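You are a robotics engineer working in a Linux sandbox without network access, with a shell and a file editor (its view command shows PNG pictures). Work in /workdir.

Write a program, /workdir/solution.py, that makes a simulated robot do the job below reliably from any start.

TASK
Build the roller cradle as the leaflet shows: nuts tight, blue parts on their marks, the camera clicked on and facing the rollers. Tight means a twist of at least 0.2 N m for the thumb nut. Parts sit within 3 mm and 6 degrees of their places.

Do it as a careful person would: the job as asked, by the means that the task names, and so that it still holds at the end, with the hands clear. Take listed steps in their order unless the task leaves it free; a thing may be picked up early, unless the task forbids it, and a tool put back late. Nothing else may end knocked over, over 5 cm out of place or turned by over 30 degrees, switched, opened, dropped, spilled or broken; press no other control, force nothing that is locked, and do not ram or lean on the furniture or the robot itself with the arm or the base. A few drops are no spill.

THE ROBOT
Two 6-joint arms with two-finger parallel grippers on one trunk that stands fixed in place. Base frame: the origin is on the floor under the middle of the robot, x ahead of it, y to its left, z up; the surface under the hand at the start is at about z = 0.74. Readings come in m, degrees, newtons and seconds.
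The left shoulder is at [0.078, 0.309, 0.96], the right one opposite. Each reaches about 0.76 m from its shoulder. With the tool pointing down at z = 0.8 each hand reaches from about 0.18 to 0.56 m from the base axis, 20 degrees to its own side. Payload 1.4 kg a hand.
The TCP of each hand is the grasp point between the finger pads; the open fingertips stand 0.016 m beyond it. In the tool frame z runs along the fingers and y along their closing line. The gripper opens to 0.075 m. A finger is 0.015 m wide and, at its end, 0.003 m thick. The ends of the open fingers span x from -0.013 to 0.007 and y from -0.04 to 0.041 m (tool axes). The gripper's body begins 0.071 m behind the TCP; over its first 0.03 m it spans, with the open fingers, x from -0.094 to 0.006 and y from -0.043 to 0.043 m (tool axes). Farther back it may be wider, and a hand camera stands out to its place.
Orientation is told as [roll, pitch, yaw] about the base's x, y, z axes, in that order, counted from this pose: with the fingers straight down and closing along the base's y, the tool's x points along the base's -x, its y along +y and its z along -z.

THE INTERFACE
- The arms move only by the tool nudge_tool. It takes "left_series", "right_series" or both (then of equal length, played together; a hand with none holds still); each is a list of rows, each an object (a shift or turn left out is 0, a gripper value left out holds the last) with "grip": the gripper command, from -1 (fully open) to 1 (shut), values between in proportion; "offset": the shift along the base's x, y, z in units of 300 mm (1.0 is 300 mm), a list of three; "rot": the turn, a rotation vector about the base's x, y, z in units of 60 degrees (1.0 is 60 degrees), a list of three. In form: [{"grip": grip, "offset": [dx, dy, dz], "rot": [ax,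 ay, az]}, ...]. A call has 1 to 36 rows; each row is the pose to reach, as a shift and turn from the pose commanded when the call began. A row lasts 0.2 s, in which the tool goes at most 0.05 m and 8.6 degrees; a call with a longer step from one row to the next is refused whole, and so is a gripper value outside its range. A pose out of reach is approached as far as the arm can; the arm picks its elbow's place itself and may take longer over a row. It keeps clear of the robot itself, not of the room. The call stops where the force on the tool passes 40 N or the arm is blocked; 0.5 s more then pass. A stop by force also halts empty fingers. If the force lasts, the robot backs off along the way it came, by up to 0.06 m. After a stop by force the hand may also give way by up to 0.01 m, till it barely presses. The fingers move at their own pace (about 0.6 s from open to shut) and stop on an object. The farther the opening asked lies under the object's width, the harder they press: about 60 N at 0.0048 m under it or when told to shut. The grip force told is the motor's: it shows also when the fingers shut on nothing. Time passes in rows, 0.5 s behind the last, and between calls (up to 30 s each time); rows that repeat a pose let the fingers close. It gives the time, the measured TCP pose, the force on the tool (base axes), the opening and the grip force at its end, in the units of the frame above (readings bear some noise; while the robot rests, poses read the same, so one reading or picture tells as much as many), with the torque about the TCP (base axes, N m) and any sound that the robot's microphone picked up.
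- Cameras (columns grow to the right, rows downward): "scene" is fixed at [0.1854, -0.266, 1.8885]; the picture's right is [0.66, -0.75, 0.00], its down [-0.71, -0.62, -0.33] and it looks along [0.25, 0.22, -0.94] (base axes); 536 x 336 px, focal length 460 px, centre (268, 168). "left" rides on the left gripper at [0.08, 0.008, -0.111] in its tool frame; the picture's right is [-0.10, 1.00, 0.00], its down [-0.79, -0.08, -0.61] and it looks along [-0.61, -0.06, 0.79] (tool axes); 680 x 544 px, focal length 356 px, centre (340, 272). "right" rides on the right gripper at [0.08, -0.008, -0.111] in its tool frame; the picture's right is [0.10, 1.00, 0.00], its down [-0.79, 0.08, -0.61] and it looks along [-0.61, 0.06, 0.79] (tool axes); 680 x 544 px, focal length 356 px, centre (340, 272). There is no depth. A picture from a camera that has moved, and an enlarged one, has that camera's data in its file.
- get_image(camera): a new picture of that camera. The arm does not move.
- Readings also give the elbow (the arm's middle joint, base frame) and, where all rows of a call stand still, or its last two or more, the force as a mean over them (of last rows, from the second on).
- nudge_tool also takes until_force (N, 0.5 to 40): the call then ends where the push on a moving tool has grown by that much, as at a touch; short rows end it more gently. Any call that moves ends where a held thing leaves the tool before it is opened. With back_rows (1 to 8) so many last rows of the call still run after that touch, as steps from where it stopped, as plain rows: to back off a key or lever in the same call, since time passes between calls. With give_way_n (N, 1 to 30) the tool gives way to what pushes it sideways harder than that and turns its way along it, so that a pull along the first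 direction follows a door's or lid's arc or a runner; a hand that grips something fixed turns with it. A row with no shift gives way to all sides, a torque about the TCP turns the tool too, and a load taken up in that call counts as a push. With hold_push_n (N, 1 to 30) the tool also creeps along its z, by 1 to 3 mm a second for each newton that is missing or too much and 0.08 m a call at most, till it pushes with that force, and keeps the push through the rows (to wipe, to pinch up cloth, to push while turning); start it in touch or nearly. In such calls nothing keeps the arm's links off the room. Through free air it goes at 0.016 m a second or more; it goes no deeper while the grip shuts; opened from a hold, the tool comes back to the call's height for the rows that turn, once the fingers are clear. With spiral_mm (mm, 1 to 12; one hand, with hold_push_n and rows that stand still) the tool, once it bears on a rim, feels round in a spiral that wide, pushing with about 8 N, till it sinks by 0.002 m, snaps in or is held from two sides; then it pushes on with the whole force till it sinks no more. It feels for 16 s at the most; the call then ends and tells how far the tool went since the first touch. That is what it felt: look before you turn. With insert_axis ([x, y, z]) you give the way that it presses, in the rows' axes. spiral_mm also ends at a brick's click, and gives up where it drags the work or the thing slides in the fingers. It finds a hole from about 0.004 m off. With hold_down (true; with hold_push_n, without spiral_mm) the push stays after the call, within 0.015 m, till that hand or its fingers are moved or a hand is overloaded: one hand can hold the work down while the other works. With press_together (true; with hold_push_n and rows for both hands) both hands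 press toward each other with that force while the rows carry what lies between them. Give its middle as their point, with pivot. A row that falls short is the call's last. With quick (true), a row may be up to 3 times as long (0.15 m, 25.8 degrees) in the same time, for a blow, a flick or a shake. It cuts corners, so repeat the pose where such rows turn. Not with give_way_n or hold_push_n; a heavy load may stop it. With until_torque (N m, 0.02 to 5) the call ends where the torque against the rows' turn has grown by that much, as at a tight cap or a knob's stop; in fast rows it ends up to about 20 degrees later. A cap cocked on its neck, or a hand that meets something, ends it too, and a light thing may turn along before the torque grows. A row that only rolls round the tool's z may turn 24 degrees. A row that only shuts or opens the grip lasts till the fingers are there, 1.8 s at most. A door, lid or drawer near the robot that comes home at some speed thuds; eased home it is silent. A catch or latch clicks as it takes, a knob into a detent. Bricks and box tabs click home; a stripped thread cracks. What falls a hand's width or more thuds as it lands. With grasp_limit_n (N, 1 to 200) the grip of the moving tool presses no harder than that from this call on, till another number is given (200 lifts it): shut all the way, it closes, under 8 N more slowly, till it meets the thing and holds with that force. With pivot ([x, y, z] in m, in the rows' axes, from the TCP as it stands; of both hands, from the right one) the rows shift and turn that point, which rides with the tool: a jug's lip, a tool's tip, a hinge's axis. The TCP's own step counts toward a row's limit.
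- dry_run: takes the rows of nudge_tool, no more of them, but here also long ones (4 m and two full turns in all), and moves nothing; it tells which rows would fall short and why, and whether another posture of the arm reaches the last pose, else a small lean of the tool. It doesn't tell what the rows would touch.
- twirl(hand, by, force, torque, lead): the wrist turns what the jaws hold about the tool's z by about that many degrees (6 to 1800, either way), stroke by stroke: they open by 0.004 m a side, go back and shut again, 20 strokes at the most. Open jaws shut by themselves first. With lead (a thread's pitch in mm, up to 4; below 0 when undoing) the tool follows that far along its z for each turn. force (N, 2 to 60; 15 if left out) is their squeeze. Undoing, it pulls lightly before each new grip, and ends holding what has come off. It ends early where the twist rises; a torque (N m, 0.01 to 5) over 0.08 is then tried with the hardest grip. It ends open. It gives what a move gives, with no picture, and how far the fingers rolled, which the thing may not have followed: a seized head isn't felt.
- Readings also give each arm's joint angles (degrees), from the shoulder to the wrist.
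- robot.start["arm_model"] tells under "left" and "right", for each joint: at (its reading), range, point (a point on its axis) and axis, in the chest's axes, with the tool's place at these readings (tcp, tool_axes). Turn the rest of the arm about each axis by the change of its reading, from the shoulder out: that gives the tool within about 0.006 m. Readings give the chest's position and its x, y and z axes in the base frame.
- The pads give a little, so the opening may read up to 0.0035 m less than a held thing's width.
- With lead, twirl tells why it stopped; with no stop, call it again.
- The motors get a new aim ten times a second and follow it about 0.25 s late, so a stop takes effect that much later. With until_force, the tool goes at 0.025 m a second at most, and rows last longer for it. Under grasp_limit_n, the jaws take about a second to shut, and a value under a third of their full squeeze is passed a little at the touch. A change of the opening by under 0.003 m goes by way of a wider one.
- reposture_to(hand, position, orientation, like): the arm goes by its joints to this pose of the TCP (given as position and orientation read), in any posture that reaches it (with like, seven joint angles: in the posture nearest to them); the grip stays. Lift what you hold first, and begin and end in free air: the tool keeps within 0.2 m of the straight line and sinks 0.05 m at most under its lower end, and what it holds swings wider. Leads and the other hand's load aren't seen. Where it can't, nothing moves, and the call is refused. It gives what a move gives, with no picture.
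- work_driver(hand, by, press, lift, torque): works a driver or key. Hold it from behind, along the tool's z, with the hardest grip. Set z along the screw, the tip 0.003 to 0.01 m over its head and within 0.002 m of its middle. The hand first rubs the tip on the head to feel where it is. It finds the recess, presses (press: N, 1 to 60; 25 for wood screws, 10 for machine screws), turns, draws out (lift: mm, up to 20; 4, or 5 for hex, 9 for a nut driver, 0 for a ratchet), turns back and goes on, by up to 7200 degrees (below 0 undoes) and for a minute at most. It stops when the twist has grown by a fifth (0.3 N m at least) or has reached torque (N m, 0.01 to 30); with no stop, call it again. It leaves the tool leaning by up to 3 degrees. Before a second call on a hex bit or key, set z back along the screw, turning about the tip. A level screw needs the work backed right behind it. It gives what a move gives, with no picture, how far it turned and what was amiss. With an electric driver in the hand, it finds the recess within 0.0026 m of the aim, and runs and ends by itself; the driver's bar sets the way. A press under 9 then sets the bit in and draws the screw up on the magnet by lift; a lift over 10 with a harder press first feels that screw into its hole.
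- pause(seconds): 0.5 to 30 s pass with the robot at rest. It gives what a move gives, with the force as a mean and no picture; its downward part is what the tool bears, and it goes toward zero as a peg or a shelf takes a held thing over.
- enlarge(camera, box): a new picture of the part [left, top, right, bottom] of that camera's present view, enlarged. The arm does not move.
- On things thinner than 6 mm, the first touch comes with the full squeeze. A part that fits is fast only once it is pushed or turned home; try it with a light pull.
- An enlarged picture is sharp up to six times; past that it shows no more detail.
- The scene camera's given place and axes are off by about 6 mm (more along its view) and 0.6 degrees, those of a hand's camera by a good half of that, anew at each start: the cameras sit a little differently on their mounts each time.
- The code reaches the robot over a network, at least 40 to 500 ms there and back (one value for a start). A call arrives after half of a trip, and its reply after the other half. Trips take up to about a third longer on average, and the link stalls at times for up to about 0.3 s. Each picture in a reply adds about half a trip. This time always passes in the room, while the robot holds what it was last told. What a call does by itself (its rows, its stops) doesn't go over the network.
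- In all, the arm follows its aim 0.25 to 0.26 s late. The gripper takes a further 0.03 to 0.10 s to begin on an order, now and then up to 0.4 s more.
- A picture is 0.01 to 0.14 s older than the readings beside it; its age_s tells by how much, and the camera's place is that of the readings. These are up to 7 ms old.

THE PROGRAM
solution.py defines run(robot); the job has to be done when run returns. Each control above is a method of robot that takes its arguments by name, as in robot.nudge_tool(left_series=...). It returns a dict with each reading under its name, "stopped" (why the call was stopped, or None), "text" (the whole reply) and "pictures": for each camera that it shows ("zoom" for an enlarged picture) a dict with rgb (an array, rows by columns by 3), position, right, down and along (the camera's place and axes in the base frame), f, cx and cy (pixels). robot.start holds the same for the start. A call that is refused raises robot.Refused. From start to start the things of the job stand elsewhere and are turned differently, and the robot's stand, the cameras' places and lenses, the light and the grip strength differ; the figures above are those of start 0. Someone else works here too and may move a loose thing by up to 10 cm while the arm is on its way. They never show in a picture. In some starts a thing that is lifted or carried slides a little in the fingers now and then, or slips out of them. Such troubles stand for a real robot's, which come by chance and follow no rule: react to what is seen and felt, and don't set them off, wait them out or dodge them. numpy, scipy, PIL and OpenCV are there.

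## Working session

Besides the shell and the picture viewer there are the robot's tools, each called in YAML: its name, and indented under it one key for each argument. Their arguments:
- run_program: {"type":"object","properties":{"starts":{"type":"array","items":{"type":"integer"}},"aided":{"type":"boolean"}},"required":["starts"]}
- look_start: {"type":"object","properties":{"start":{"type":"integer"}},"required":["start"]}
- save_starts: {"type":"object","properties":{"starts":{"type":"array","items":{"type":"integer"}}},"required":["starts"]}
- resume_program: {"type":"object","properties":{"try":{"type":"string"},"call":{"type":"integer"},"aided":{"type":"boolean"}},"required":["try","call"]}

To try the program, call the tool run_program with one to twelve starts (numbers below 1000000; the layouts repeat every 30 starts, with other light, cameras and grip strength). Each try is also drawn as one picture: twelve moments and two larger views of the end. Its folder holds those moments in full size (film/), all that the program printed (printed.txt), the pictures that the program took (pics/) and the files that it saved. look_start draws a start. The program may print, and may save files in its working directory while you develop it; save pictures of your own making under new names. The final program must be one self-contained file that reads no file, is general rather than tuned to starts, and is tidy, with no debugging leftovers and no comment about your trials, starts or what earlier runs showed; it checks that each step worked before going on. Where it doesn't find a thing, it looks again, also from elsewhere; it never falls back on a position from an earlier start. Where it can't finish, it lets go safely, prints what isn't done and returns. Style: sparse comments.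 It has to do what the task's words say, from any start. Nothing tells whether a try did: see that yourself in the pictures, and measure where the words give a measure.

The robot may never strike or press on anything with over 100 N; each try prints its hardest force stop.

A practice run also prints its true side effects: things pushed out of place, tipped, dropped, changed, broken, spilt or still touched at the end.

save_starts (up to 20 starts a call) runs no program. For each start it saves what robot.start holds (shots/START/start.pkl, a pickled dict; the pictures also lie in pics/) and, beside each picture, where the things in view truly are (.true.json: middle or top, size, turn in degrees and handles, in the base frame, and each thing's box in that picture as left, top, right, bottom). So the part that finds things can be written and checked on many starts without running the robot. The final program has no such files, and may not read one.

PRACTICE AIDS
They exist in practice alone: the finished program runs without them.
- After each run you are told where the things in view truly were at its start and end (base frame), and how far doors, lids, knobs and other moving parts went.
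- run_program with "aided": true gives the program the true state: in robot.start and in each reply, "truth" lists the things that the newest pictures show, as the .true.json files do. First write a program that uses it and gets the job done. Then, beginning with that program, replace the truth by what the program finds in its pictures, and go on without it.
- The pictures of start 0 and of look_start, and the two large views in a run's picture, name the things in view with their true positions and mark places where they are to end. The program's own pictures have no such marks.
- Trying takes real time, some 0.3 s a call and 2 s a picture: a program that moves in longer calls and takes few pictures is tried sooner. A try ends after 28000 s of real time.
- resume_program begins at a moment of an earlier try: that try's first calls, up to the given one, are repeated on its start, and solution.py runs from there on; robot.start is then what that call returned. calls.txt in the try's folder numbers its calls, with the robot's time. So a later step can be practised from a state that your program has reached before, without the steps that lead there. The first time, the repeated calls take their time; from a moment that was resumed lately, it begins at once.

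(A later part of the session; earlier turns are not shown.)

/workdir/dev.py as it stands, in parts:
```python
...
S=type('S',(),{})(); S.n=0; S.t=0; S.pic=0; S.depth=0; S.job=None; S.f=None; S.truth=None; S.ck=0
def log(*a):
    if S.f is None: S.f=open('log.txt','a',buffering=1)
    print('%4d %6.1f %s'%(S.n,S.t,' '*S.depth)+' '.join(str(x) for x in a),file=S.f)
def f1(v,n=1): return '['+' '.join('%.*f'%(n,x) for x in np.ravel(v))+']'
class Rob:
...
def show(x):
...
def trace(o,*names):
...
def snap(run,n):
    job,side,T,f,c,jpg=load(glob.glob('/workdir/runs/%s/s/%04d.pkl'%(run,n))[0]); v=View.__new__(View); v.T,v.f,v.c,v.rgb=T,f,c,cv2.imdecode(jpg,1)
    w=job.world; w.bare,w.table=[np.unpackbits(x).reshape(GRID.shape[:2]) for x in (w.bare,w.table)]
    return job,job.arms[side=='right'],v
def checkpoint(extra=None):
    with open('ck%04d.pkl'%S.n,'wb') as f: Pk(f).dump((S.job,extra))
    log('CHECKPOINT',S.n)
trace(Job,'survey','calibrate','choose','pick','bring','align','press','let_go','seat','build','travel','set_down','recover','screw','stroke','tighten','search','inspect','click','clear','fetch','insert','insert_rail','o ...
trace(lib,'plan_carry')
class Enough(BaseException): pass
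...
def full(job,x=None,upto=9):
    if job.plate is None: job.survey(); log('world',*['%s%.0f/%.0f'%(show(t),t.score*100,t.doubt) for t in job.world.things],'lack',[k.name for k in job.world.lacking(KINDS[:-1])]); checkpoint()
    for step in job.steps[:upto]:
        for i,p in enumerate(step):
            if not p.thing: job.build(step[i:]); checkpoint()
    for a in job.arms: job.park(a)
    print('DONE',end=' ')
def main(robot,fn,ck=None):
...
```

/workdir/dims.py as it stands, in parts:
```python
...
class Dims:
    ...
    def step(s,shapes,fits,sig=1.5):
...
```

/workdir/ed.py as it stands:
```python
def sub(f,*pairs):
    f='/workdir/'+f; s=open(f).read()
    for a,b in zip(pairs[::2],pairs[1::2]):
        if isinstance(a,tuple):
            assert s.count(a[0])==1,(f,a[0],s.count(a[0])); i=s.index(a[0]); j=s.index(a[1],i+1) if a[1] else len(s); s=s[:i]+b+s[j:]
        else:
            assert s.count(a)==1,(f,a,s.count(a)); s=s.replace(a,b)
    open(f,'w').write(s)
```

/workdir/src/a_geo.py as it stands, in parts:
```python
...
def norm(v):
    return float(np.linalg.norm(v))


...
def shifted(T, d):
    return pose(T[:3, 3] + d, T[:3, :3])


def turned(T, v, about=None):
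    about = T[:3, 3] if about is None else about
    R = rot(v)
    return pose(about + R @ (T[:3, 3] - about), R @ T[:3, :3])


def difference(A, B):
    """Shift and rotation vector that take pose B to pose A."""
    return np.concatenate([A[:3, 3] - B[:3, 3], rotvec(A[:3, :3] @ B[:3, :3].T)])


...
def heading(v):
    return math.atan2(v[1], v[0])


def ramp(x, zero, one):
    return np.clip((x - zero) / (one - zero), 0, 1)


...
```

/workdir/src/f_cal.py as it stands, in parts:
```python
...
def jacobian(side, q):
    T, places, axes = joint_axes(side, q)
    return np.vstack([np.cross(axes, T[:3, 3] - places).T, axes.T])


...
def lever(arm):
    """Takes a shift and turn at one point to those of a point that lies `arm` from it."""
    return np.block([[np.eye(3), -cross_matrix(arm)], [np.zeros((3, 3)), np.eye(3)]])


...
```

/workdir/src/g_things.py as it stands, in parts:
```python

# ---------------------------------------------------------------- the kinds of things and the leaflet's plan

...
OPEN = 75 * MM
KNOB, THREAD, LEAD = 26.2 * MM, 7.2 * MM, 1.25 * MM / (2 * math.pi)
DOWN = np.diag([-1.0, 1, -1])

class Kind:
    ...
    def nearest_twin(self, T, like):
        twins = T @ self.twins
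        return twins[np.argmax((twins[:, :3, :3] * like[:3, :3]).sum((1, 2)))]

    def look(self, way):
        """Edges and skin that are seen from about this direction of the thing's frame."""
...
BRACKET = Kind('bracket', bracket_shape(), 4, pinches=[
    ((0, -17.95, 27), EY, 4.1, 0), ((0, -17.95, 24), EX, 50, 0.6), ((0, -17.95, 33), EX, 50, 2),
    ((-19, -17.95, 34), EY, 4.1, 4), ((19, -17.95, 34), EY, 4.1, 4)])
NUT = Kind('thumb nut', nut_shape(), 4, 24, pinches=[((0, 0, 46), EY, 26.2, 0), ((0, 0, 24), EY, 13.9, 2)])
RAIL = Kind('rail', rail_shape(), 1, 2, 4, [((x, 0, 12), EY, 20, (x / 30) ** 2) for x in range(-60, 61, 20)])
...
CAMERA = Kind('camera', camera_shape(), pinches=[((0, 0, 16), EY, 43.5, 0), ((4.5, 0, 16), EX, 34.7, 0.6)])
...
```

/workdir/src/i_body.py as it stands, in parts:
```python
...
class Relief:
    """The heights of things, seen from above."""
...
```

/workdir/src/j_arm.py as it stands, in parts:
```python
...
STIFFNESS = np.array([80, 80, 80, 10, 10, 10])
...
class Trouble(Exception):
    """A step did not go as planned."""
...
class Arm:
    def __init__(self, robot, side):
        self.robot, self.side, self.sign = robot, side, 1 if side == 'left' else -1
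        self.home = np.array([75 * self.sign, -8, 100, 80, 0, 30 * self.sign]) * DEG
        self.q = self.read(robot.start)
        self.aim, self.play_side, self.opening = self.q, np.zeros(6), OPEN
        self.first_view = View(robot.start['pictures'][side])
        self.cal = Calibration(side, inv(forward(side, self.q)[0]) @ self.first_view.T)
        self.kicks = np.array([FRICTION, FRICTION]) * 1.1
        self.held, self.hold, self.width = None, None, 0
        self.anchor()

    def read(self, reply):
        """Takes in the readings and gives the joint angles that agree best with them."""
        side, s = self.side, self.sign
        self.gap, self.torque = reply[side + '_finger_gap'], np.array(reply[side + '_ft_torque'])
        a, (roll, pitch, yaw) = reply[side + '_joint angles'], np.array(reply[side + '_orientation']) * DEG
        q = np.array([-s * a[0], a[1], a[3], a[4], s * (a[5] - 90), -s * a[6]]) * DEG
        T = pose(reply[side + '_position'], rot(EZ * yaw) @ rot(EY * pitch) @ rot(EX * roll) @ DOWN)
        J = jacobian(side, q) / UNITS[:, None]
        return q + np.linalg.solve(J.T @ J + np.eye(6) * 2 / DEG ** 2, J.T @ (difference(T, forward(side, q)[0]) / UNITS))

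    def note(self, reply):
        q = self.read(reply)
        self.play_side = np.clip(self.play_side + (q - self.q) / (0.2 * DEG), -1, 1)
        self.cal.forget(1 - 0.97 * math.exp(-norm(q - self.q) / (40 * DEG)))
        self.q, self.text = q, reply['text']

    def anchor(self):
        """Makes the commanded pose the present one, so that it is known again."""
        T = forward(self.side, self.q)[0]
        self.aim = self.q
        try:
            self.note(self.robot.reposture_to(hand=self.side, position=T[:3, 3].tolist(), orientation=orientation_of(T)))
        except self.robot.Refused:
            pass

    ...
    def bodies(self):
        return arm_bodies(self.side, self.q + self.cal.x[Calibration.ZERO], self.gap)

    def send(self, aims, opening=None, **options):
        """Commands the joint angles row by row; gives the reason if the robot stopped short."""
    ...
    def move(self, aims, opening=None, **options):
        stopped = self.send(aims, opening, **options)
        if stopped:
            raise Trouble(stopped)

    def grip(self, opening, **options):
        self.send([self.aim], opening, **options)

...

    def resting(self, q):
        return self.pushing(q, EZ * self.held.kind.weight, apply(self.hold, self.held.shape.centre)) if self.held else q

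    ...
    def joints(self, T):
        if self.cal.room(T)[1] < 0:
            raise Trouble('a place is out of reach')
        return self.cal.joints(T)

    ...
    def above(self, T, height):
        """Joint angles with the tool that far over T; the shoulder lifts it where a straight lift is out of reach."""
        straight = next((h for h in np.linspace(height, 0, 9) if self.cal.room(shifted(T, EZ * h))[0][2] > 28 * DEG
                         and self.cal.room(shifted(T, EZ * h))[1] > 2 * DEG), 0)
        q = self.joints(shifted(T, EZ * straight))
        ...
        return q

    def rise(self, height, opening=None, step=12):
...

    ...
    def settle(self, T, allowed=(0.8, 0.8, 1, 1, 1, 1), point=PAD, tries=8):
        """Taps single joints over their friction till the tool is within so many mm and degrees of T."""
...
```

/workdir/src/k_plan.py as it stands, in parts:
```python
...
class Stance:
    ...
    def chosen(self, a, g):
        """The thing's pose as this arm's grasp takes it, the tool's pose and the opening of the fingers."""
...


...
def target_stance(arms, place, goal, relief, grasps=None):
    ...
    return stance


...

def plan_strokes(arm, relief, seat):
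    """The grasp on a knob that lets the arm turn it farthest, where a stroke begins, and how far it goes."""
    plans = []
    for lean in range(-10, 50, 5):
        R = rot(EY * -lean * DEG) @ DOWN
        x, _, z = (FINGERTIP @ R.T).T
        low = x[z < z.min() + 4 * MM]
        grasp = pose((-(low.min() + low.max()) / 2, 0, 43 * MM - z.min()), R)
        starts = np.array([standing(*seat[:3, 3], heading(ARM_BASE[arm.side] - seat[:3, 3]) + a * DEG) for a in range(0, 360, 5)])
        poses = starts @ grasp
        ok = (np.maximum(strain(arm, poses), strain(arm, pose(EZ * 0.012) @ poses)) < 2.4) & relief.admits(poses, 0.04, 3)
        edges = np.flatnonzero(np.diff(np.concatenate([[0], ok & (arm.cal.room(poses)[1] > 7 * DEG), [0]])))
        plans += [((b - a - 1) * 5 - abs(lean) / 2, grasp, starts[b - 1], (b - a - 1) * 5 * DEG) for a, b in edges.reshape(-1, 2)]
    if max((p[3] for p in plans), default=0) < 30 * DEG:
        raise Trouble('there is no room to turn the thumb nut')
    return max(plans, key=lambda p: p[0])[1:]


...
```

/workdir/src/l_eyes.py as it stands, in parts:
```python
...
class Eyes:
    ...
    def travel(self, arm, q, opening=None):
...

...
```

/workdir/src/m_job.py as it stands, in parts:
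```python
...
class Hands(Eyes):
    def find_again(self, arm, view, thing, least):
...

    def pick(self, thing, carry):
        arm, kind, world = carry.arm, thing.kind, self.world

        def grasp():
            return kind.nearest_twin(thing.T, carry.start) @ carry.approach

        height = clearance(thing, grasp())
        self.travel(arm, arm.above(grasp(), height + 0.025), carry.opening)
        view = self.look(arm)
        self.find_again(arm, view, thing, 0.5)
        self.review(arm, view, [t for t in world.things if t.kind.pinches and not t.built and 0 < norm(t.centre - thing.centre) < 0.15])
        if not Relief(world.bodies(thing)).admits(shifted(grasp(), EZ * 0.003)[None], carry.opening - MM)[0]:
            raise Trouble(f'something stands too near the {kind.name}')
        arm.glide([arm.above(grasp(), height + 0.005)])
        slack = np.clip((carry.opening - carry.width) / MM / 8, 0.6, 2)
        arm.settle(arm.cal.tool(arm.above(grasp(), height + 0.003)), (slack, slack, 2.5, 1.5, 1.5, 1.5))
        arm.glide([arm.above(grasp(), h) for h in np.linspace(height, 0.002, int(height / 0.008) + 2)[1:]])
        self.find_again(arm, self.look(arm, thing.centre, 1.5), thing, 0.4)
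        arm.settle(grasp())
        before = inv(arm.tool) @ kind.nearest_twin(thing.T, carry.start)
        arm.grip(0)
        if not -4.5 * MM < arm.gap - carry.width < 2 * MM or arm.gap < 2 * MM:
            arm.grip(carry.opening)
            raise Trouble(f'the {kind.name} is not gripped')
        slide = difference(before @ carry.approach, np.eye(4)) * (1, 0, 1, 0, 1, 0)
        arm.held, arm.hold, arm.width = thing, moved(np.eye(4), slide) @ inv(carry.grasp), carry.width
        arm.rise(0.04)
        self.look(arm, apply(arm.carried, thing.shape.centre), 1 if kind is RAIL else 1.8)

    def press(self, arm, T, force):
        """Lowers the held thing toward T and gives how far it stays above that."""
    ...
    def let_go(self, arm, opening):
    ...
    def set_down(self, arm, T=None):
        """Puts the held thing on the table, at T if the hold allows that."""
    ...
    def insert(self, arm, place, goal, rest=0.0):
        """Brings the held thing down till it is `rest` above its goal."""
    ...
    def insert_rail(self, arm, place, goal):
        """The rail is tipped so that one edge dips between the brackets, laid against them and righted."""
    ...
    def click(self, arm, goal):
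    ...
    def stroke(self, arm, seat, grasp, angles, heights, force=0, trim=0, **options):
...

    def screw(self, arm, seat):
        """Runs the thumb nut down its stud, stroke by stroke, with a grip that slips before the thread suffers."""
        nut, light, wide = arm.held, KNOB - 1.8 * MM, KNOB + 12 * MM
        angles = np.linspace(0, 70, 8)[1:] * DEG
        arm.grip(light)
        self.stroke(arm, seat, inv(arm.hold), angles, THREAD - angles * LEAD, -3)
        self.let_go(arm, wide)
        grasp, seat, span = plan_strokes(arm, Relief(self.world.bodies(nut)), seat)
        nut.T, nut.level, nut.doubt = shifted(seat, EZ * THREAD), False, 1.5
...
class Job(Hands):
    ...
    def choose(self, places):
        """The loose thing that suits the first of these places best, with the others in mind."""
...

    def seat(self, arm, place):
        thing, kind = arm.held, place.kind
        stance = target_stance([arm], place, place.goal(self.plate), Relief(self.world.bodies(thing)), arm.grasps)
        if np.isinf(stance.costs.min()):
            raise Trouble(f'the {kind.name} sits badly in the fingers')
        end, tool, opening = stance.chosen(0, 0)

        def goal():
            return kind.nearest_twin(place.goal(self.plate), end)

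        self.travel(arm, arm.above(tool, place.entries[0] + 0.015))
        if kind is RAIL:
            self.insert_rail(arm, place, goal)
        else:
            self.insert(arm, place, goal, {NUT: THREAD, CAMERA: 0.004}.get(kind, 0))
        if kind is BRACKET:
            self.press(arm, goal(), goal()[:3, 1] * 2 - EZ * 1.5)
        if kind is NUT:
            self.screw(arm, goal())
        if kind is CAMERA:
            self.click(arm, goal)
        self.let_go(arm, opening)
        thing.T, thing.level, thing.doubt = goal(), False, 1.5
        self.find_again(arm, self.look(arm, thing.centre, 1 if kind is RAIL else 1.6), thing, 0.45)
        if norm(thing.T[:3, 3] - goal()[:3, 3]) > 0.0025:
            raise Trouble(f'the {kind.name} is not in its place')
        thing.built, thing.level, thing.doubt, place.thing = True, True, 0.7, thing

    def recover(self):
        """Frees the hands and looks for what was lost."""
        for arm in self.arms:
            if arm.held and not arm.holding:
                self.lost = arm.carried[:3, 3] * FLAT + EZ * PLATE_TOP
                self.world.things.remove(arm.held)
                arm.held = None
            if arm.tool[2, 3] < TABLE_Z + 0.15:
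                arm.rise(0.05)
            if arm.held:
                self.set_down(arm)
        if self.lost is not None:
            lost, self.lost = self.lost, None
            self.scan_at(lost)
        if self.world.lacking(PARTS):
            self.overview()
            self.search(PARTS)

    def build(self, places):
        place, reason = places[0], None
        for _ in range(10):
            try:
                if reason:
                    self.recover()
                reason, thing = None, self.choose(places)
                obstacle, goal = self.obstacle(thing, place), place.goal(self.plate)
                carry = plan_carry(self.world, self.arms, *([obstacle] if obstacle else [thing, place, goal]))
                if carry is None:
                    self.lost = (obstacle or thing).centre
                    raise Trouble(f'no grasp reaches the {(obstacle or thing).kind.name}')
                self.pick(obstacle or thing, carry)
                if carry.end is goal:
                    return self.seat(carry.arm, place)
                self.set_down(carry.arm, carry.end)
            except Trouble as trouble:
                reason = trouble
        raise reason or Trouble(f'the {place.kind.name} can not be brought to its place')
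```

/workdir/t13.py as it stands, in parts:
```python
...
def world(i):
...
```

```bash
cd /workdir && python3 - <<'EOF'
from ed import sub
sub('src/k_plan.py',"((b - a - 1) * 5 - abs(lean) / 2,","(min(b - a, 43) * 10 - abs(lean),")
EOF
cat > lg.sh <<'EOF'
#!/bin/bash
# lg.sh RUNGLOB FROM TO [all]
awk -v a=$2 -v b=$3 '$1+0>=a && $1+0<=b' /workdir/runs/$1/log.txt | grep -v "> travel\|> choose\|> obstacle\|> plan_carry\|CHECKP" | if [ -z "$4" ]; then grep -v " \. nudge.*N $\|fit plate sup 0.[89]"; else cat; fi | sed 's/  */ /g' | cut -c1-${W:-170}
EOF
chmod +x lg.sh
```

```text
(no output)
```

resume_program:
  try: "010_start5"
  call: 189

```text
start 5: the program ran to its end; ended at 513 s after 111 calls; force stops 1, the hardest at 44 N; side effects: vc nut0 is still touched; picture: runs/013_start5/film.png
truly, at the start (base frame, m): cradle bracket middle [0.573, 0.244, 0.76], turned -80.0 degrees; cradle bracket middle [0.522, 0.515, 0.76], turned -29.0 degrees; cradle bracket middle [0.47, -0.218, 0.76], turned -26.0 degrees; cradle bracket middle [0.29, -0.253, 0.76], turned 159.0 degrees; cradle rail middle [0.237, 0.073, 0.75], turned 61.0 degrees; roller saddle middle [0.414, 0.487, 0.767], turned -103.0 degrees; roller middle [0.44, -0.334, 0.77], turned -76.0 degrees; roller middle [0.489, -0.322, 0.77], turned -76.0 degrees; roller saddle middle [0.377, 0.206, 0.767], turned -177.0 degrees; roller middle [0.537, -0.31, 0.77], turned -76.0 degrees; roller middle [0.586, -0.298, 0.77], turned -76.0 degrees; end stop middle [0.226, 0.248, 0.79], turned -173.0 degrees; camera post middle [0.347, -0.418, 0.788], turned 179.0 degrees; thumb nut middle [0.455, 0.276, 0.766], turned 41.0 degrees; thumb nut middle [0.418, 0.356, 0.778], turned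 -170.0 degrees; thumb nut middle [0.57, 0.404, 0.766], turned -51.0 degrees
truly, at the end (base frame, m): cradle bracket middle [0.369, 0.095, 0.772], turned 89.0 degrees; cradle bracket middle [0.43, 0.095, 0.772], turned -90.0 degrees; cradle bracket middle [0.37, -0.095, 0.772], turned 91.0 degrees; cradle bracket middle [0.43, -0.095, 0.772], turned -90.0 degrees; cradle rail middle [0.237, 0.073, 0.75], turned 61.0 degrees; roller saddle middle [0.414, 0.487, 0.767], turned -103.0 degrees; roller middle [0.44, -0.334, 0.77], turned -76.0 degrees; roller middle [0.489, -0.322, 0.77], turned -76.0 degrees; roller saddle middle [0.377, 0.206, 0.767], turned -177.0 degrees; roller middle [0.537, -0.31, 0.77], turned -76.0 degrees; roller middle [0.586, -0.298, 0.77], turned -76.0 degrees; camera post middle [0.347, -0.418, 0.788], turned 179.0 degrees; thumb nut middle [0.436, 0.108, 0.783], turned -18.0 degrees; thumb nut middle [0.418, 0.356, 0.778], turned -170.0 degrees; thumb nut middle [0.57, 0.404, 0.766], turned -51.0 degrees; thumb nut middle [0.225, 0.347, 0.766], turned 114.0 degrees
f len(S.troubles)>S.limit: raise Enough()
                                ^^^^^^^^^^^^^^
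dev.Enough
['287 the thumb nut does not get tight', '300 stopped in row 8 (left hand): the force '] calls 300 pics 13 t 512 real 287 cpu 10
```

```bash
cd /workdir && W=200 ./lg.sh '013*' 205 300 all | grep -v "fit plate"
```

```text
 205 319.4 . nudge l 2 [431.9 107.1 823.8] F [-0 -0 -0] Tz -0.01 gap 25.2 58N 
 205 319.4 settle 3 [-1.8 0.6 -12.9 0.3 -0.1 -0.7] -> [-0.2 -0.0 0.1 0.1 -0.1 0.1] 
 206 319.4 fit nut sup 0.86 seen 51 d [-0.0 -0.0 -0.0 0.0 -0.0 0.2] x2 0
 207 321.2 . nudge l 2 [432.4 108.4 820.0] F [2 -0 -1] Tz 0.00 gap 25.2 58N 
 208 322.4 . nudge l 2 [432.2 106.7 819.9] F [4 -1 0] Tz -0.03 gap 25.2 58N 
 208 322.4 settle 2 [0.2 -0.2 -4.7 0.1 -0.1 -0.1] -> [-0.3 0.4 -0.8 0.1 0.1 0.0] 
 208 322.4 > press left
 209 323.9 . nudge l 4 [432.4 106.9 815.9] F [3 -2 3] Tz 0.00 gap 25.2 58N 
 209 323.9 < press 5.157e-05 
 209 323.9 > screw left
 210 325.8 . nudge l 1 [432.6 107.1 816.2] F [-0 0 1] Tz 0.01 gap 25.8 11N 
 210 325.8 > stroke left -3
 211 329.8 . nudge l 16 [435.7 107.7 815.3] F [-0 0 1] Tz 0.02 gap 25.8 12N 
 211 329.8 > let_go left 0.0382
 212 330.7 . nudge l 1 [435.7 107.6 815.4] F [-0 0 0] Tz -0.01 gap 25.8 11N 
 213 331.8 . nudge l 1 [435.8 107.8 815.4] F [-0 0 0] Tz 0.05 gap 37.8 0N 
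 214 334.0 . nudge l 7 [434.2 108.8 845.9] F [-0 1 0] Tz -0.01 gap 37.8 0N 
 215 341.6 . nudge l 33 [433.8 105.9 837.9] F [-3 0 -1] Tz 0.04 gap 37.8 0N 
 216 341.6 fit nut sup 0.80 seen 59 d [0.0 0.4 -1.0 -0.3 -0.2 0.9] x2 1
 217 343.4 . nudge l 3 [437.6 106.4 821.2] F [-2 0 -1] Tz 0.04 gap 37.8 0N 
 217 343.4 settle 1 [3.8 1.5 -16.2 -0.4 -0.5 0.4] -> [-0.1 0.9 0.2 -0.6 -0.7 0.0] 
 218 344.8 . nudge l 1 [438.0 106.4 821.3] F [1 -1 0] Tz 0.03 gap 25.8 15N 
 218 344.8 > stroke left
 219 349.0 . nudge l 17 [434.1 105.8 819.2] F [2 -1 3] Tz 0.07 gap 25.5 14N 
 220 350.2 . nudge l 1 [434.3 106.1 819.1] F [2 -1 1] Tz 0.02 gap 38.7 0N 
 220 350.2 > stroke left
 221 354.5 . nudge l 18 [433.8 107.7 816.7] F [1 -1 0] Tz 0.03 gap 38.7 0N 
 222 355.7 . nudge l 2 [438.0 106.3 820.8] F [3 -2 1] Tz -0.04 gap 38.7 0N 
 222 355.7 settle 1 [3.1 -0.8 4.0 -0.4 -0.5 0.1] -> [-0.9 0.8 0.0 0.2 0.3 -0.0] 
 223 357.0 . nudge l 1 [437.4 106.6 820.2] F [1 -1 0] Tz 0.02 gap 25.8 16N 
 223 357.0 > stroke left
 224 361.2 . nudge l 17 [433.5 105.0 817.8] F [-0 0 1] Tz 0.02 gap 25.8 16N 
 225 362.3 . nudge l 1 [433.7 105.6 818.0] F [0 0 -0] Tz -0.01 gap 37.8 0N 
 225 362.3 > stroke left
 226 366.7 . nudge l 18 [436.0 105.8 818.3] F [1 -1 -1] Tz -0.02 gap 37.8 0N 
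 227 367.8 . nudge l 2 [435.3 107.1 817.7] F [1 -0 0] Tz 0.00 gap 37.8 0N 
 228 369.0 . nudge l 2 [437.7 107.2 819.9] F [-1 1 -1] Tz 0.05 gap 37.8 0N 
 228 369.0 settle 2 [1.2 1.3 1.7 -0.0 -0.1 0.3] -> [-0.8 -0.3 0.1 -0.2 0.5 -0.1] 
 229 370.3 . nudge l 1 [437.1 107.4 819.9] F [-0 0 -0] Tz 0.00 gap 25.8 15N 
 229 370.3 > stroke left
 230 374.5 . nudge l 17 [432.7 104.9 817.4] F [1 -0 1] Tz 0.00 gap 25.8 16N 
 231 375.6 . nudge l 1 [432.8 105.1 817.4] F [1 -0 -0] Tz 0.00 gap 37.8 0N 
 231 375.6 > stroke left
 232 380.0 . nudge l 18 [437.3 106.4 819.4] F [-1 0 1] Tz 0.04 gap 37.8 0N 
 233 380.0 fit nut sup 0.73 seen 60 d [0.1 0.1 0.9 0.0 0.1 1.7] x2 1
 233 380.0 settle 0 [0.2 1.0 0.5 0.1 0.2 0.2] -> [0.2 1.0 0.5 0.1 0.2 0.2] 
 234 381.8 . nudge l 1 [437.2 105.9 819.6] F [2 -0 2] Tz -0.03 gap 25.5 16N 
 234 381.8 > stroke left
 235 385.9 . nudge l 17 [434.5 106.0 817.3] F [4 -3 2] Tz 0.02 gap 25.5 16N 
 236 386.9 . nudge l 1 [434.3 105.7 817.3] F [1 -2 -0] Tz 0.05 gap 38.4 0N 
 236 386.9 > stroke left
 237 391.3 . nudge l 18 [435.3 107.2 816.1] F [-1 1 0] Tz 0.02 gap 38.4 0N 
 238 392.6 . nudge l 2 [434.5 106.7 816.8] F [3 -0 -0] Tz 0.02 gap 38.4 0N 
 239 393.8 . nudge l 2 [436.9 107.6 818.6] F [0 -0 -0] Tz 0.01 gap 38.4 0N 
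 239 393.8 settle 2 [1.9 -0.1 3.2 -0.4 -0.3 0.2] -> [0.4 -0.4 0.7 -0.0 -0.2 -0.2] 
 240 395.3 . nudge l 1 [437.2 107.0 818.7] F [1 0 0] Tz 0.00 gap 25.8 15N 
 240 395.3 > stroke left
 241 399.5 . nudge l 17 [433.4 105.5 816.4] F [2 -2 2] Tz 0.06 gap 25.8 15N 
 242 400.6 . nudge l 1 [433.1 105.4 816.3] F [1 -0 0] Tz 0.03 gap 37.8 0N 
 242 400.6 > stroke left
 243 405.0 . nudge l 18 [435.9 107.4 816.7] F [-1 -0 1] Tz -0.03 gap 37.8 0N 
 244 406.2 . nudge l 2 [437.8 107.2 818.5] F [-3 1 0] Tz 0.00 gap 37.8 0N 
 244 406.2 settle 1 [1.1 -0.4 1.7 -0.0 -0.1 0.1] -> [-0.6 -0.1 -0.0 0.1 -0.0 -0.0] 
 245 407.5 . nudge l 1 [437.5 107.1 818.7] F [1 0 1] Tz 0.03 gap 25.8 15N 
 245 407.5 > stroke left
 246 411.7 . nudge l 17 [433.1 104.1 816.7] F [2 -1 -0] Tz -0.07 gap 25.8 15N 
 247 412.8 . nudge l 1 [433.5 105.0 816.0] F [2 0 -0] Tz 0.05 gap 37.8 0N 
 247 412.8 > stroke left
 248 417.2 . nudge l 18 [435.8 106.5 817.3] F [1 -0 0] Tz 0.02 gap 37.8 0N 
 249 417.2 fit nut sup 0.71 seen 60 d [0.1 0.1 -0.1 -0.1 0.1 -1.0] x2 0
 249 417.2 settle 0 [1.3 1.0 0.2 -0.0 -0.3 0.2] -> [1.3 1.0 0.2 -0.0 -0.3 0.2] 
 250 419.6 . nudge l 1 [437.3 106.0 817.4] F [0 -1 0] Tz 0.01 gap 25.5 12N 
 250 419.6 > stroke left
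 251 423.7 . nudge l 17 [434.1 105.2 815.0] F [2 -2 3] Tz 0.02 gap 25.5 13N 
 252 424.9 . nudge l 1 [434.0 105.5 814.6] F [1 0 -0] Tz 0.02 gap 38.7 0N 
 252 424.9 > stroke left
 253 429.2 . nudge l 18 [438.3 107.4 818.2] F [1 -1 0] Tz 0.03 gap 38.7 0N 
 254 430.4 . nudge l 2 [435.9 107.2 815.8] F [4 -2 0] Tz -0.05 gap 38.7 0N 
 255 431.5 . nudge l 2 [436.9 107.5 816.7] F [-2 0 -0] Tz 0.03 gap 38.7 0N 
 255 431.5 settle 2 [-1.3 -0.5 -1.5 -0.1 0.2 -0.0] -> [0.1 -0.2 -0.1 0.2 0.0 0.3] 
 256 432.9 . nudge l 1 [437.4 107.5 816.8] F [0 -0 -1] Tz 0.00 gap 25.8 16N 
 256 432.9 > stroke left
 257 437.0 . nudge l 17 [433.5 105.6 814.2] F [0 -0 2] Tz 0.06 gap 25.8 16N 
 258 438.0 . nudge l 1 [433.5 105.6 814.2] F [1 -1 -0] Tz 0.05 gap 37.8 0N 
 258 438.0 > stroke left
 259 442.4 . nudge l 18 [437.1 106.7 817.5] F [2 -1 1] Tz 0.01 gap 37.8 0N 
 260 443.6 . nudge l 2 [435.2 106.7 815.1] F [2 -1 -2] Tz 0.02 gap 37.8 0N 
 261 444.7 . nudge l 2 [439.1 106.2 817.3] F [-1 1 -1] Tz 0.01 gap 37.8 0N 
 262 445.9 . nudge l 2 [437.4 107.2 815.6] F [0 0 1] Tz 0.02 gap 37.8 0N 
 262 445.9 settle 3 [0.1 0.4 -1.6 0.0 -0.1 0.1] -> [-0.5 -0.1 0.2 -0.0 0.2 -0.1] 
 263 447.2 . nudge l 1 [437.3 107.5 815.6] F [0 -1 -0] Tz -0.01 gap 25.8 15N 
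 263 447.2 > stroke left
 264 456.8 . nudge l 34 [433.1 105.7 813.2] F [0 -0 1] Tz 0.01 gap 25.5 14N 
 265 457.9 . nudge l 1 [433.0 105.5 813.3] F [0 0 0] Tz 0.02 gap 38.4 0N 
 265 457.9 > stroke left
 266 462.3 . nudge l 18 [436.9 106.6 815.2] F [1 -0 0] Tz 0.02 gap 38.4 0N 
 267 462.3 fit nut sup 0.76 seen 50 d [-0.1 -0.1 0.2 -0.1 0.1 -0.8] x2 0
 267 462.3 settle 0 [0.4 0.5 0.4 0.1 -0.1 -0.0] -> [0.4 0.5 0.4 0.1 -0.1 -0.0] 
 268 464.1 . nudge l 1 [437.1 106.5 815.3] F [2 -1 -1] Tz 0.03 gap 25.5 15N 
 268 464.1 > stroke left
 269 467.7 . nudge l 34 [436.4 104.5 814.8] F [3 -0 1] Tz -0.09 gap 25.5 15N STOP stopped in row 8 (left hand): the torque grew by the amount asked; the commanded pose is now the measured one
 270 468.7 . repos l 0 [436.8 105.1 814.4] F [-0 0 -0] Tz 0.09 gap 25.5 14N 
 270 468.7 < stroke stopped in row 8 (left hand): the torque grew by the amount asked; the commanded pose is now the measured one 
 271 469.9 . nudge l 1 [436.7 104.8 814.4] F [-1 0 0] Tz -0.02 gap 38.4 0N 
 271 469.9 > stroke left
 272 471.8 . nudge l 5 [437.9 106.5 817.3] F [-4 0 0] Tz 0.06 gap 38.4 0N 
 273 471.8 fit nut sup 0.75 seen 51 d [0.0 -0.1 -0.2 -0.1 0.2 1.1] x2 0
 274 473.4 . nudge l 2 [435.9 107.8 814.8] F [-1 0 -2] Tz -0.01 gap 38.4 0N 
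 274 473.4 settle 1 [-0.8 0.6 -2.3 0.2 0.2 0.0] -> [1.3 -0.8 0.2 -0.3 -0.3 0.2] 
 274 473.4 > tighten left
 275 474.5 . nudge l 1 [437.3 107.1 814.9] F [0 0 1] Tz 0.05 gap 24.9 58N 
 276 475.9 . nudge l 3 [436.1 105.8 814.7] F [-0 -0 1] Tz 0.21 gap 24.9 58N 
 277 477.2 . nudge l 3 [436.0 105.6 814.8] F [0 1 -0] Tz 0.25 gap 24.9 57N 
 278 478.5 . nudge l 3 [436.0 105.5 814.8] F [1 0 0] Tz 0.23 gap 24.9 58N 
 279 479.9 . nudge l 3 [436.1 105.5 814.7] F [1 -0 -1] Tz 0.17 gap 24.9 58N 
 280 481.2 . nudge l 3 [436.1 105.4 814.8] F [2 1 -1] Tz 0.24 gap 24.9 58N 
 281 482.6 . nudge l 3 [436.0 105.3 814.8] F [0 1 -1] Tz 0.22 gap 24.9 58N 
 282 483.9 . nudge l 3 [436.0 105.3 814.8] F [1 1 0] Tz 0.25 gap 24.9 58N 
 283 485.3 . nudge l 3 [436.1 105.4 814.8] F [1 1 -0] Tz 0.21 gap 24.9 58N 
 284 486.6 . nudge l 3 [436.1 105.4 814.7] F [2 1 1] Tz 0.23 gap 24.9 58N 
 285 487.9 . nudge l 3 [436.1 105.4 814.8] F [1 -0 0] Tz 0.25 gap 24.9 58N 
 286 489.3 . nudge l 3 [436.1 105.4 814.8] F [2 -0 -0] Tz 0.27 gap 24.9 58N 
 287 490.6 . nudge l 3 [436.1 105.4 814.8] F [1 -0 -0] Tz 0.23 gap 24.9 58N 
 287 490.6 TROUBLE the thumb nut does not get tight
 287 490.6 > recover
 288 492.8 . nudge l 7 [436.0 108.4 817.6] F [-1 -2 -20] Tz -0.07 gap 24.9 58N 
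 288 492.8 < choose <thumb nut [560 384 766]> 
 288 492.8 < obstacle <thumb nut [425 91 782]> 
 288 492.8 < plan_carry <carry left 0.0 w26 o42 lean 15 to [245 -93 740]> 
 288 492.8 > pick <thumb nut [425 91 782]> <carry left 0.0 w26 o42 lean 15 to [245 -93 740]>
 289 499.3 . nudge l 12 [433.7 103.6 847.9] F [2 -1 0] Tz -0.06 gap 42.0 0N 
 290 499.3 fit nut sup 0.84 seen 47 d [0.9 0.4 -0.9 -0.1 0.1 -0.1] x2 1
 290 499.3 fit saddle sup 0.96 seen 140 d [-0.1 0.4 -0.2 -0.1 -0.0 -0.0] x2 0
 290 499.3 fit nut sup 0.21 seen 28 d [9.3 -19.0 0.3 0.0 -0.0 -0.4] x2 9
 291 501.2 . nudge l 3 [433.0 105.2 829.1] F [2 -2 0] Tz 0.03 gap 42.0 0N 
 292 502.3 . nudge l 2 [434.7 102.7 826.4] F [-0 -0 0] Tz 0.04 gap 42.0 0N 
 292 502.3 settle 1 [0.8 -2.4 -2.2 -0.1 -0.0 -0.2] -> [-0.9 -0.3 0.8 0.1 0.0 -0.2] 
 293 503.9 . nudge l 4 [433.3 103.8 811.8] F [-2 -0 0] Tz 0.01 gap 42.0 0N 
 294 503.9 fit nut sup 0.87 seen 56 d [-0.6 -0.2 0.8 0.1 -0.1 -0.2] x2 0
 295 505.4 . nudge l 2 [433.4 103.4 809.9] F [-1 1 1] Tz -0.03 gap 42.0 0N 
 295 505.4 settle 1 [0.0 -0.9 -2.0 0.1 0.0 -0.3] -> [-0.1 -0.7 0.0 -0.1 0.0 0.0] 
 296 506.6 . nudge l 1 [433.7 103.0 810.0] F [-0 0 1] Tz -0.02 gap 25.5 58N 
 297 508.6 . nudge l 6 [432.6 104.0 812.4] F [-2 4 -18] Tz -0.08 gap 25.5 58N 
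 298 508.6 fit nut sup 0.90 seen 42 d [0.3 0.1 -0.7 0.2 -0.4 0.1] x2 0
 298 508.6 > set_down left
 299 511.4 . nudge l 12 [428.9 96.3 809.5] F [-1 -1 2] Tz 0.17 gap 26.7 58N STOP stopped in row 8 (left hand): the force on the tool passed its limit at 44 N (the readings are from after the stop); th
 300 512.4 . repos l 0 [429.6 98.0 809.7] F [1 0 1] Tz -0.02 gap 26.4 58N 
 300 512.4 TROUBLE stopped in row 8 (left hand): the force on the tool passed its limit at 44 N (the readings are from after the stop); the commanded pose is now the measured one
 300 512.4 Traceback (most recent call last):
```

```bash
cd /workdir && sed -n '273,275p' runs/013*/calls.txt; cat > solution.py <<'EOF'
import sys; sys.path.insert(0,'/workdir')
from dev import *
import dev
def run(robot):
    r=Rob(robot); job,arm,v=snap('013*',273); S.job=job; job.robot=r
    for a in job.arms: a.robot=r
    arm.note(robot.start); arm.anchor(); arm.grip(0); q0=arm.q.copy(); T0=arm.tool
    def tell(tag):
        rep=r.get_image(camera='left'); t=[x for x in rep['truth'] if x['name']=='thumb nut' and abs(x['centre'][0]-.436)<.005]
        log('#',tag,'dq',f1((arm.q-q0)/DEG),'lag',f1((arm.aim-arm.q)/DEG),'T',f1(arm.torque,2),[(x['yaw'],x['centre'][2]) for x in t])
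    tell(0)
    for a in range(4,64,4):
        arm.send([arm.joints(turned(T0,-EZ*a*DEG))]*3); tell(a)
    arm.send([arm.q]); arm.grip(.04); tell('open')
EOF
```

```text
273 472.0 s enlarge
274 473.4 s nudge_tool
275 474.5 s nudge_tool
```

resume_program:
  try: "013_start5"
  call: 274
  aided: true

```text
start 5: the program ran to its end; ended at 501 s after 36 calls; force stops 0; side effects: none; picture: runs/014_start5/film.png
truly, at the start (base frame, m): cradle bracket middle [0.573, 0.244, 0.76], turned -80.0 degrees; cradle bracket middle [0.522, 0.515, 0.76], turned -29.0 degrees; cradle bracket middle [0.47, -0.218, 0.76], turned -26.0 degrees; cradle bracket middle [0.29, -0.253, 0.76], turned 159.0 degrees; cradle rail middle [0.237, 0.073, 0.75], turned 61.0 degrees; roller saddle middle [0.414, 0.487, 0.767], turned -103.0 degrees; roller middle [0.44, -0.334, 0.77], turned -76.0 degrees; roller middle [0.489, -0.322, 0.77], turned -76.0 degrees; roller saddle middle [0.377, 0.206, 0.767], turned -177.0 degrees; roller middle [0.537, -0.31, 0.77], turned -76.0 degrees; roller middle [0.586, -0.298, 0.77], turned -76.0 degrees; end stop middle [0.226, 0.248, 0.79], turned -173.0 degrees; camera post middle [0.347, -0.418, 0.788], turned 179.0 degrees; thumb nut middle [0.455, 0.276, 0.766], turned 41.0 degrees; thumb nut middle [0.418, 0.356, 0.778], turned -170.0 degrees; thumb nut middle [0.57, 0.404, 0.766], turned -51.0 degrees
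truly, at the end (base frame, m): cradle bracket middle [0.369, 0.095, 0.772], turned 89.0 degrees; cradle bracket middle [0.43, 0.095, 0.772], turned -91.0 degrees; cradle bracket middle [0.37, -0.095, 0.772], turned 91.0 degrees; cradle bracket middle [0.43, -0.095, 0.772], turned -90.0 degrees; cradle rail middle [0.237, 0.073, 0.75], turned 61.0 degrees; roller saddle middle [0.414, 0.487, 0.767], turned -103.0 degrees; roller middle [0.44, -0.334, 0.77], turned -76.0 degrees; roller middle [0.489, -0.322, 0.77], turned -76.0 degrees; roller saddle middle [0.377, 0.206, 0.767], turned -177.0 degrees; roller middle [0.537, -0.31, 0.77], turned -76.0 degrees; roller middle [0.586, -0.298, 0.77], turned -76.0 degrees; end stop middle [0.226, 0.248, 0.79], turned -173.0 degrees; camera post middle [0.347, -0.418, 0.788], turned 179.0 degrees; thumb nut middle [0.436, 0.108, 0.783], turned -47.0 degrees; thumb nut middle [0.418, 0.356, 0.778], turned -170.0 degrees; thumb nut middle [0.57, 0.404, 0.766], turned -51.0 degrees
```

```bash
cd /workdir && grep "#\|STOP\|crack\|hear" runs/014*/log.txt | cut -c12-200
```

```text
 # 0 dq [0.0 0.0 0.0 0.0 0.0 0.0] lag [0.1 -0.0 -0.0 -0.0 -0.0 0.0] T [0.06 0.17 0.01] [(-17.0, 0.783)]
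 # 4 dq [0.1 0.3 -0.5 0.2 -0.0 2.4] lag [-0.1 0.3 -0.5 0.2 0.0 1.7] T [0.05 0.21 0.15] [(-19.0, 0.783)]
 # 8 dq [0.1 0.9 -1.5 0.7 -0.0 6.2] lag [-0.0 0.3 -0.5 0.1 0.1 2.0] T [-0.18 -0.18 0.23] [(-23.0, 0.783)]
 # 12 dq [0.2 1.5 -2.5 1.2 0.1 10.0] lag [-0.0 0.3 -0.5 0.1 -0.0 2.3] T [-0.20 -0.28 0.37] [(-26.0, 0.783)]
 # 16 dq [0.2 2.0 -3.4 1.5 0.1 13.4] lag [-0.0 0.4 -0.7 0.2 -0.0 2.9] T [-0.04 -0.07 0.35] [(-30.0, 0.783)]
 # 20 dq [0.2 2.5 -4.3 1.9 0.1 16.6] lag [-0.0 0.5 -0.9 0.3 -0.0 3.7] T [-0.05 -0.16 0.56] [(-33.0, 0.783)]
 # 24 dq [0.1 3.0 -5.2 2.3 0.0 20.1] lag [-0.0 0.6 -1.0 0.4 0.0 4.1] T [0.17 0.15 0.56] [(-36.0, 0.783)]
 # 28 dq [0.1 3.8 -6.6 3.1 -0.0 23.4] lag [-0.0 0.4 -0.8 -0.1 0.1 4.7] T [0.11 -0.04 0.68] [(-39.0, 0.783)]
 # 32 dq [0.2 4.6 -8.0 3.9 -0.1 27.0] lag [-0.2 0.2 -0.5 -0.4 0.1 5.0] T [0.17 0.04 0.74] [(-42.0, 0.783)]
 # 36 dq [0.1 5.1 -8.8 4.4 -0.2 30.0] lag [-0.3 0.3 -0.6 -0.3 0.3 5.9] T [0.20 0.04 0.95] [(-44.0, 0.783)]
 # 40 dq [-0.0 5.4 -9.4 4.2 -0.2 33.6] lag [-0.3 0.6 -1.2 0.2 0.2 6.2] T [-0.06 -0.36 1.08] [(-45.0, 0.783)]
 # 44 dq [-0.0 6.2 -10.7 4.9 -0.3 38.1] lag [-0.4 0.4 -0.9 0.0 0.3 5.5] T [0.12 0.03 0.83] [(-46.0, 0.783)]
 # 48 dq [-0.1 6.9 -12.0 5.4 -0.3 42.3] lag [-0.5 0.3 -0.6 -0.1 0.3 5.1] T [0.11 0.03 0.71] [(-46.0, 0.783)]
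 # 52 dq [-0.2 7.4 -13.0 5.7 -0.3 46.5] lag [-0.6 0.3 -0.6 0.1 0.3 4.7] T [0.10 0.17 0.61] [(-46.0, 0.783)]
 # 56 dq [-0.5 7.8 -13.8 5.6 -0.2 51.6] lag [-0.6 0.4 -0.8 0.6 0.2 3.3] T [0.08 0.23 0.40] [(-47.0, 0.783)]
 # 60 dq [-0.7 8.2 -14.4 5.7 -0.2 54.8] lag [-0.6 0.6 -1.1 0.9 0.2 3.9] T [0.00 0.13 0.46] [(-47.0, 0.783)]
 # open dq [-0.7 8.2 -14.6 5.7 -0.2 54.7] lag [-0.0 -0.1 0.2 0.0 0.0 0.1] T [0.01 0.01 0.01] [(-47.0, 0.783)]
```

```bash
cd /workdir; python3 - <<'EOF'
from ed import sub
sub('src/m_job.py',('    def screw(self','# ------'),'''    def start_nut(self, arm, seat):
        angles = np.linspace(0, 70, 10)[1:] * DEG
        arm.grip(LIGHT_GRIP)
        self.stroke(arm, seat, inv(arm.hold), angles, THREAD - angles * LEAD, -3)
        self.let_go(arm, WIDE_GRIP)

    def screw(self, nut, seat):
        """Runs the thumb nut down its stud, stroke by stroke, with a grip that slips before the thread suffers."""
        arm, grasp, seat, span = plan_strokes(self.arms, Relief(self.world.bodies(nut)), seat)
        nut.T, nut.level, nut.doubt = shifted(seat, EZ * (nut.T - seat)[2, 3]), False, 1.5
        self.travel(arm, arm.above(nut.T @ grasp, 0.02), WIDE_GRIP)
        angles, trim, seated = np.linspace(0, span, int(span / (16 * DEG)) + 2), np.zeros(6), False
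        for k in range(int(1.5 * THREAD / LEAD / span) + 4):
            if k % 3 == 0 or seated:
                self.find_again(arm, self.look(arm, nut.centre, 1.8), nut, 0.45)
            height = (nut.T - seat)[2, 3]
            arm.settle(shifted(seat, EZ * height) @ grasp, (1.5, 1.5, 1.3, 2, 2, 5))
            if seated and height < 0.8 * MM:
                if self.tighten(arm, seat, grasp, span):
                    arm.held, arm.hold = nut, inv(arm.tool) @ seat
                    self.let_go(arm, WIDE_GRIP)
                    return arm
            else:
                arm.grip(LIGHT_GRIP)
                pace = {'quick': True} if height > span * LEAD + 0.5 * MM else {'until_torque': 0.1}
                seated = self.stroke(arm, seat, grasp, angles[1:], np.maximum(height - angles[1:] * LEAD, 0), **pace)
                seated = seated or height < span * LEAD
            back = angles[angles < (heading(seat[:, 0]) - heading((arm.tool @ inv(grasp))[:, 0]) + 0.1) % (2 * math.pi)][::-1]
            height = max(height - back[0] * LEAD, 0)
            nut.T = shifted(seat, EZ * height)
            arm.grip(WIDE_GRIP)
            self.stroke(arm, seat, grasp, back, height + 0.001 + 0.004 * ramp(back, 0, 0.8), trim=trim, quick=True)
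            trim = np.clip(trim + 0.6 * (arm.joints(nut.T @ grasp) - arm.q), -DEG, DEG)
        raise Trouble('the thumb nut does not run down')

    def tighten(self, arm, seat, grasp, span):
        arm.grip(0)
        for angle in np.arange(8 * DEG, min(span, 90 * DEG), 4 * DEG):
            arm.move([arm.joints(turned(seat, -EZ * angle) @ grasp)] * 2)
            if arm.twist(seat[:3, 3]) > TIGHT:
                return True


''',
('    def seat(self','    def recover'),'''    def seat(self, arm, place):
        thing, kind = arm.held, place.kind
        stance = target_stance([arm], place, place.goal(self.plate), Relief(self.world.bodies(thing)), arm.grasps)
        if np.isinf(stance.costs.min()):
            raise Trouble(f'the {kind.name} sits badly in the fingers')
        end, tool, opening = stance.chosen(0, 0)

        def goal():
            return kind.nearest_twin(place.goal(self.plate), end)

        self.travel(arm, arm.above(tool, place.entries[0] + 0.015))
        if kind is RAIL:
            self.insert_rail(arm, place, goal)
        else:
            self.insert(arm, place, goal, {NUT: THREAD, CAMERA: 0.004}.get(kind, 0))
        if kind is NUT:
            return self.start_nut(arm, goal())
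        if kind is BRACKET:
            self.press(arm, goal(), goal()[:3, 1] * 2 - EZ * 1.5)
        if kind is CAMERA:
            self.click(arm, goal)
        self.let_go(arm, opening)
        self.accept(arm, thing, place)

    def accept(self, arm, thing, place):
        goal = place.kind.nearest_twin(place.goal(self.plate), thing.T)
        thing.T, thing.level, thing.doubt = goal, False, 1.5
        self.find_again(arm, self.look(arm, thing.centre, 1 if place.kind is RAIL else 1.6), thing, 0.45)
        if norm(thing.T[:3, 3] - goal[:3, 3]) > 0.0025:
            raise Trouble(f'the {place.kind.name} is not in its place')
        thing.built, thing.level, thing.doubt, place.thing = True, True, 0.7, thing

''',
'''                reason, thing = None, self.choose(places)
                obstacle, goal = self.obstacle(thing, place), place.goal(self.plate)
''','''                reason, goal = None, place.goal(self.plate)
                for nut in self.world.all(NUT):
                    if place.kind is NUT and norm(nut.T[:3, 3] - goal[:3, 3]) < THREAD + 0.003:
                        return self.accept(self.screw(nut, goal), nut, place)
                thing = self.choose(places)
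                obstacle = self.obstacle(thing, place)
''','''                    return self.seat(carry.arm, place)
                self.set_down(carry.arm, carry.end)
''','''                    self.seat(carry.arm, place)
                else:
                    self.set_down(carry.arm, carry.end)
                if place.thing:
                    return
''',
"        arm.rise(0.04)\n","        low = arm.tool[2, 3]\n        arm.rise(0.04)\n        if arm.tool[2, 3] < low + 0.02:\n            self.let_go(arm, carry.opening)\n            raise Trouble(f'the {kind.name} is stuck')\n")
sub('src/g_things.py',"KNOB, THREAD, LEAD = 26.2 * MM, 7.2 * MM, 1.25 * MM / (2 * math.pi)\n","THREAD, LEAD = 7.2 * MM, 1.25 * MM / (2 * math.pi)\nLIGHT_GRIP, WIDE_GRIP = 24.2 * MM, 39 * MM\nTIGHT = 0.45  # N m at the motors; their friction takes about 0.1 of it\n")
sub('src/j_arm.py',"    def resting(",'''    def twist(self, point):
        """The clockwise torque that the motors put on an upright axis through the point."""
        J = lever(point - self.tool[:3, 3]) @ jacobian(self.side, self.q)
        return -np.linalg.solve(J.T, STIFFNESS * (self.aim - self.q))[5]

    def resting(''',"self.gap, self.torque = reply[side + '_finger_gap'], np.array(reply[side + '_ft_torque'])","self.gap = reply[side + '_finger_gap']",
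"                self.anchor()\n                return stopped","                self.aim = self.q\n                if 'now the measured one' not in reply['text']:\n                    self.anchor()\n                return stopped")
sub('src/k_plan.py',"def plan_strokes(arm,","def plan_strokes(arms,","The grasp on a knob that lets the arm turn it farthest","The arm and grasp that turn a knob farthest","for lean in range(-10, 50, 5):","for arm, lean in itertools.product(arms, range(-10, 50, 5)):",
"abs(lean), grasp,","abs(lean) + 30 * (norm(arm.q - arm.home) > 0.1), arm, grasp,","p[3] for p","p[-1] for p")
sub('dev.py',"if not p.thing: job.build(step[i:]); checkpoint()","if not p.thing: job.build(step[i:]); log('BUILT',show(p),f1(difference(inv(job.plate.T)@p.thing.T,inv(job.plate.T)@p.kind.nearest_twin(p.goal(job.plate),p.thing.T))/UNITS)); checkpoint()","trace(lib,","trace(Arm,'twist')\ntrace(lib,")
EOF
cat > solution.py <<'EOF'
import sys; sys.path.insert(0,'/workdir')
from dev import *
S.limit=2
def run(robot): main(robot,full)
EOF
python3 -c "import dev"
```

```text
(no output)
```

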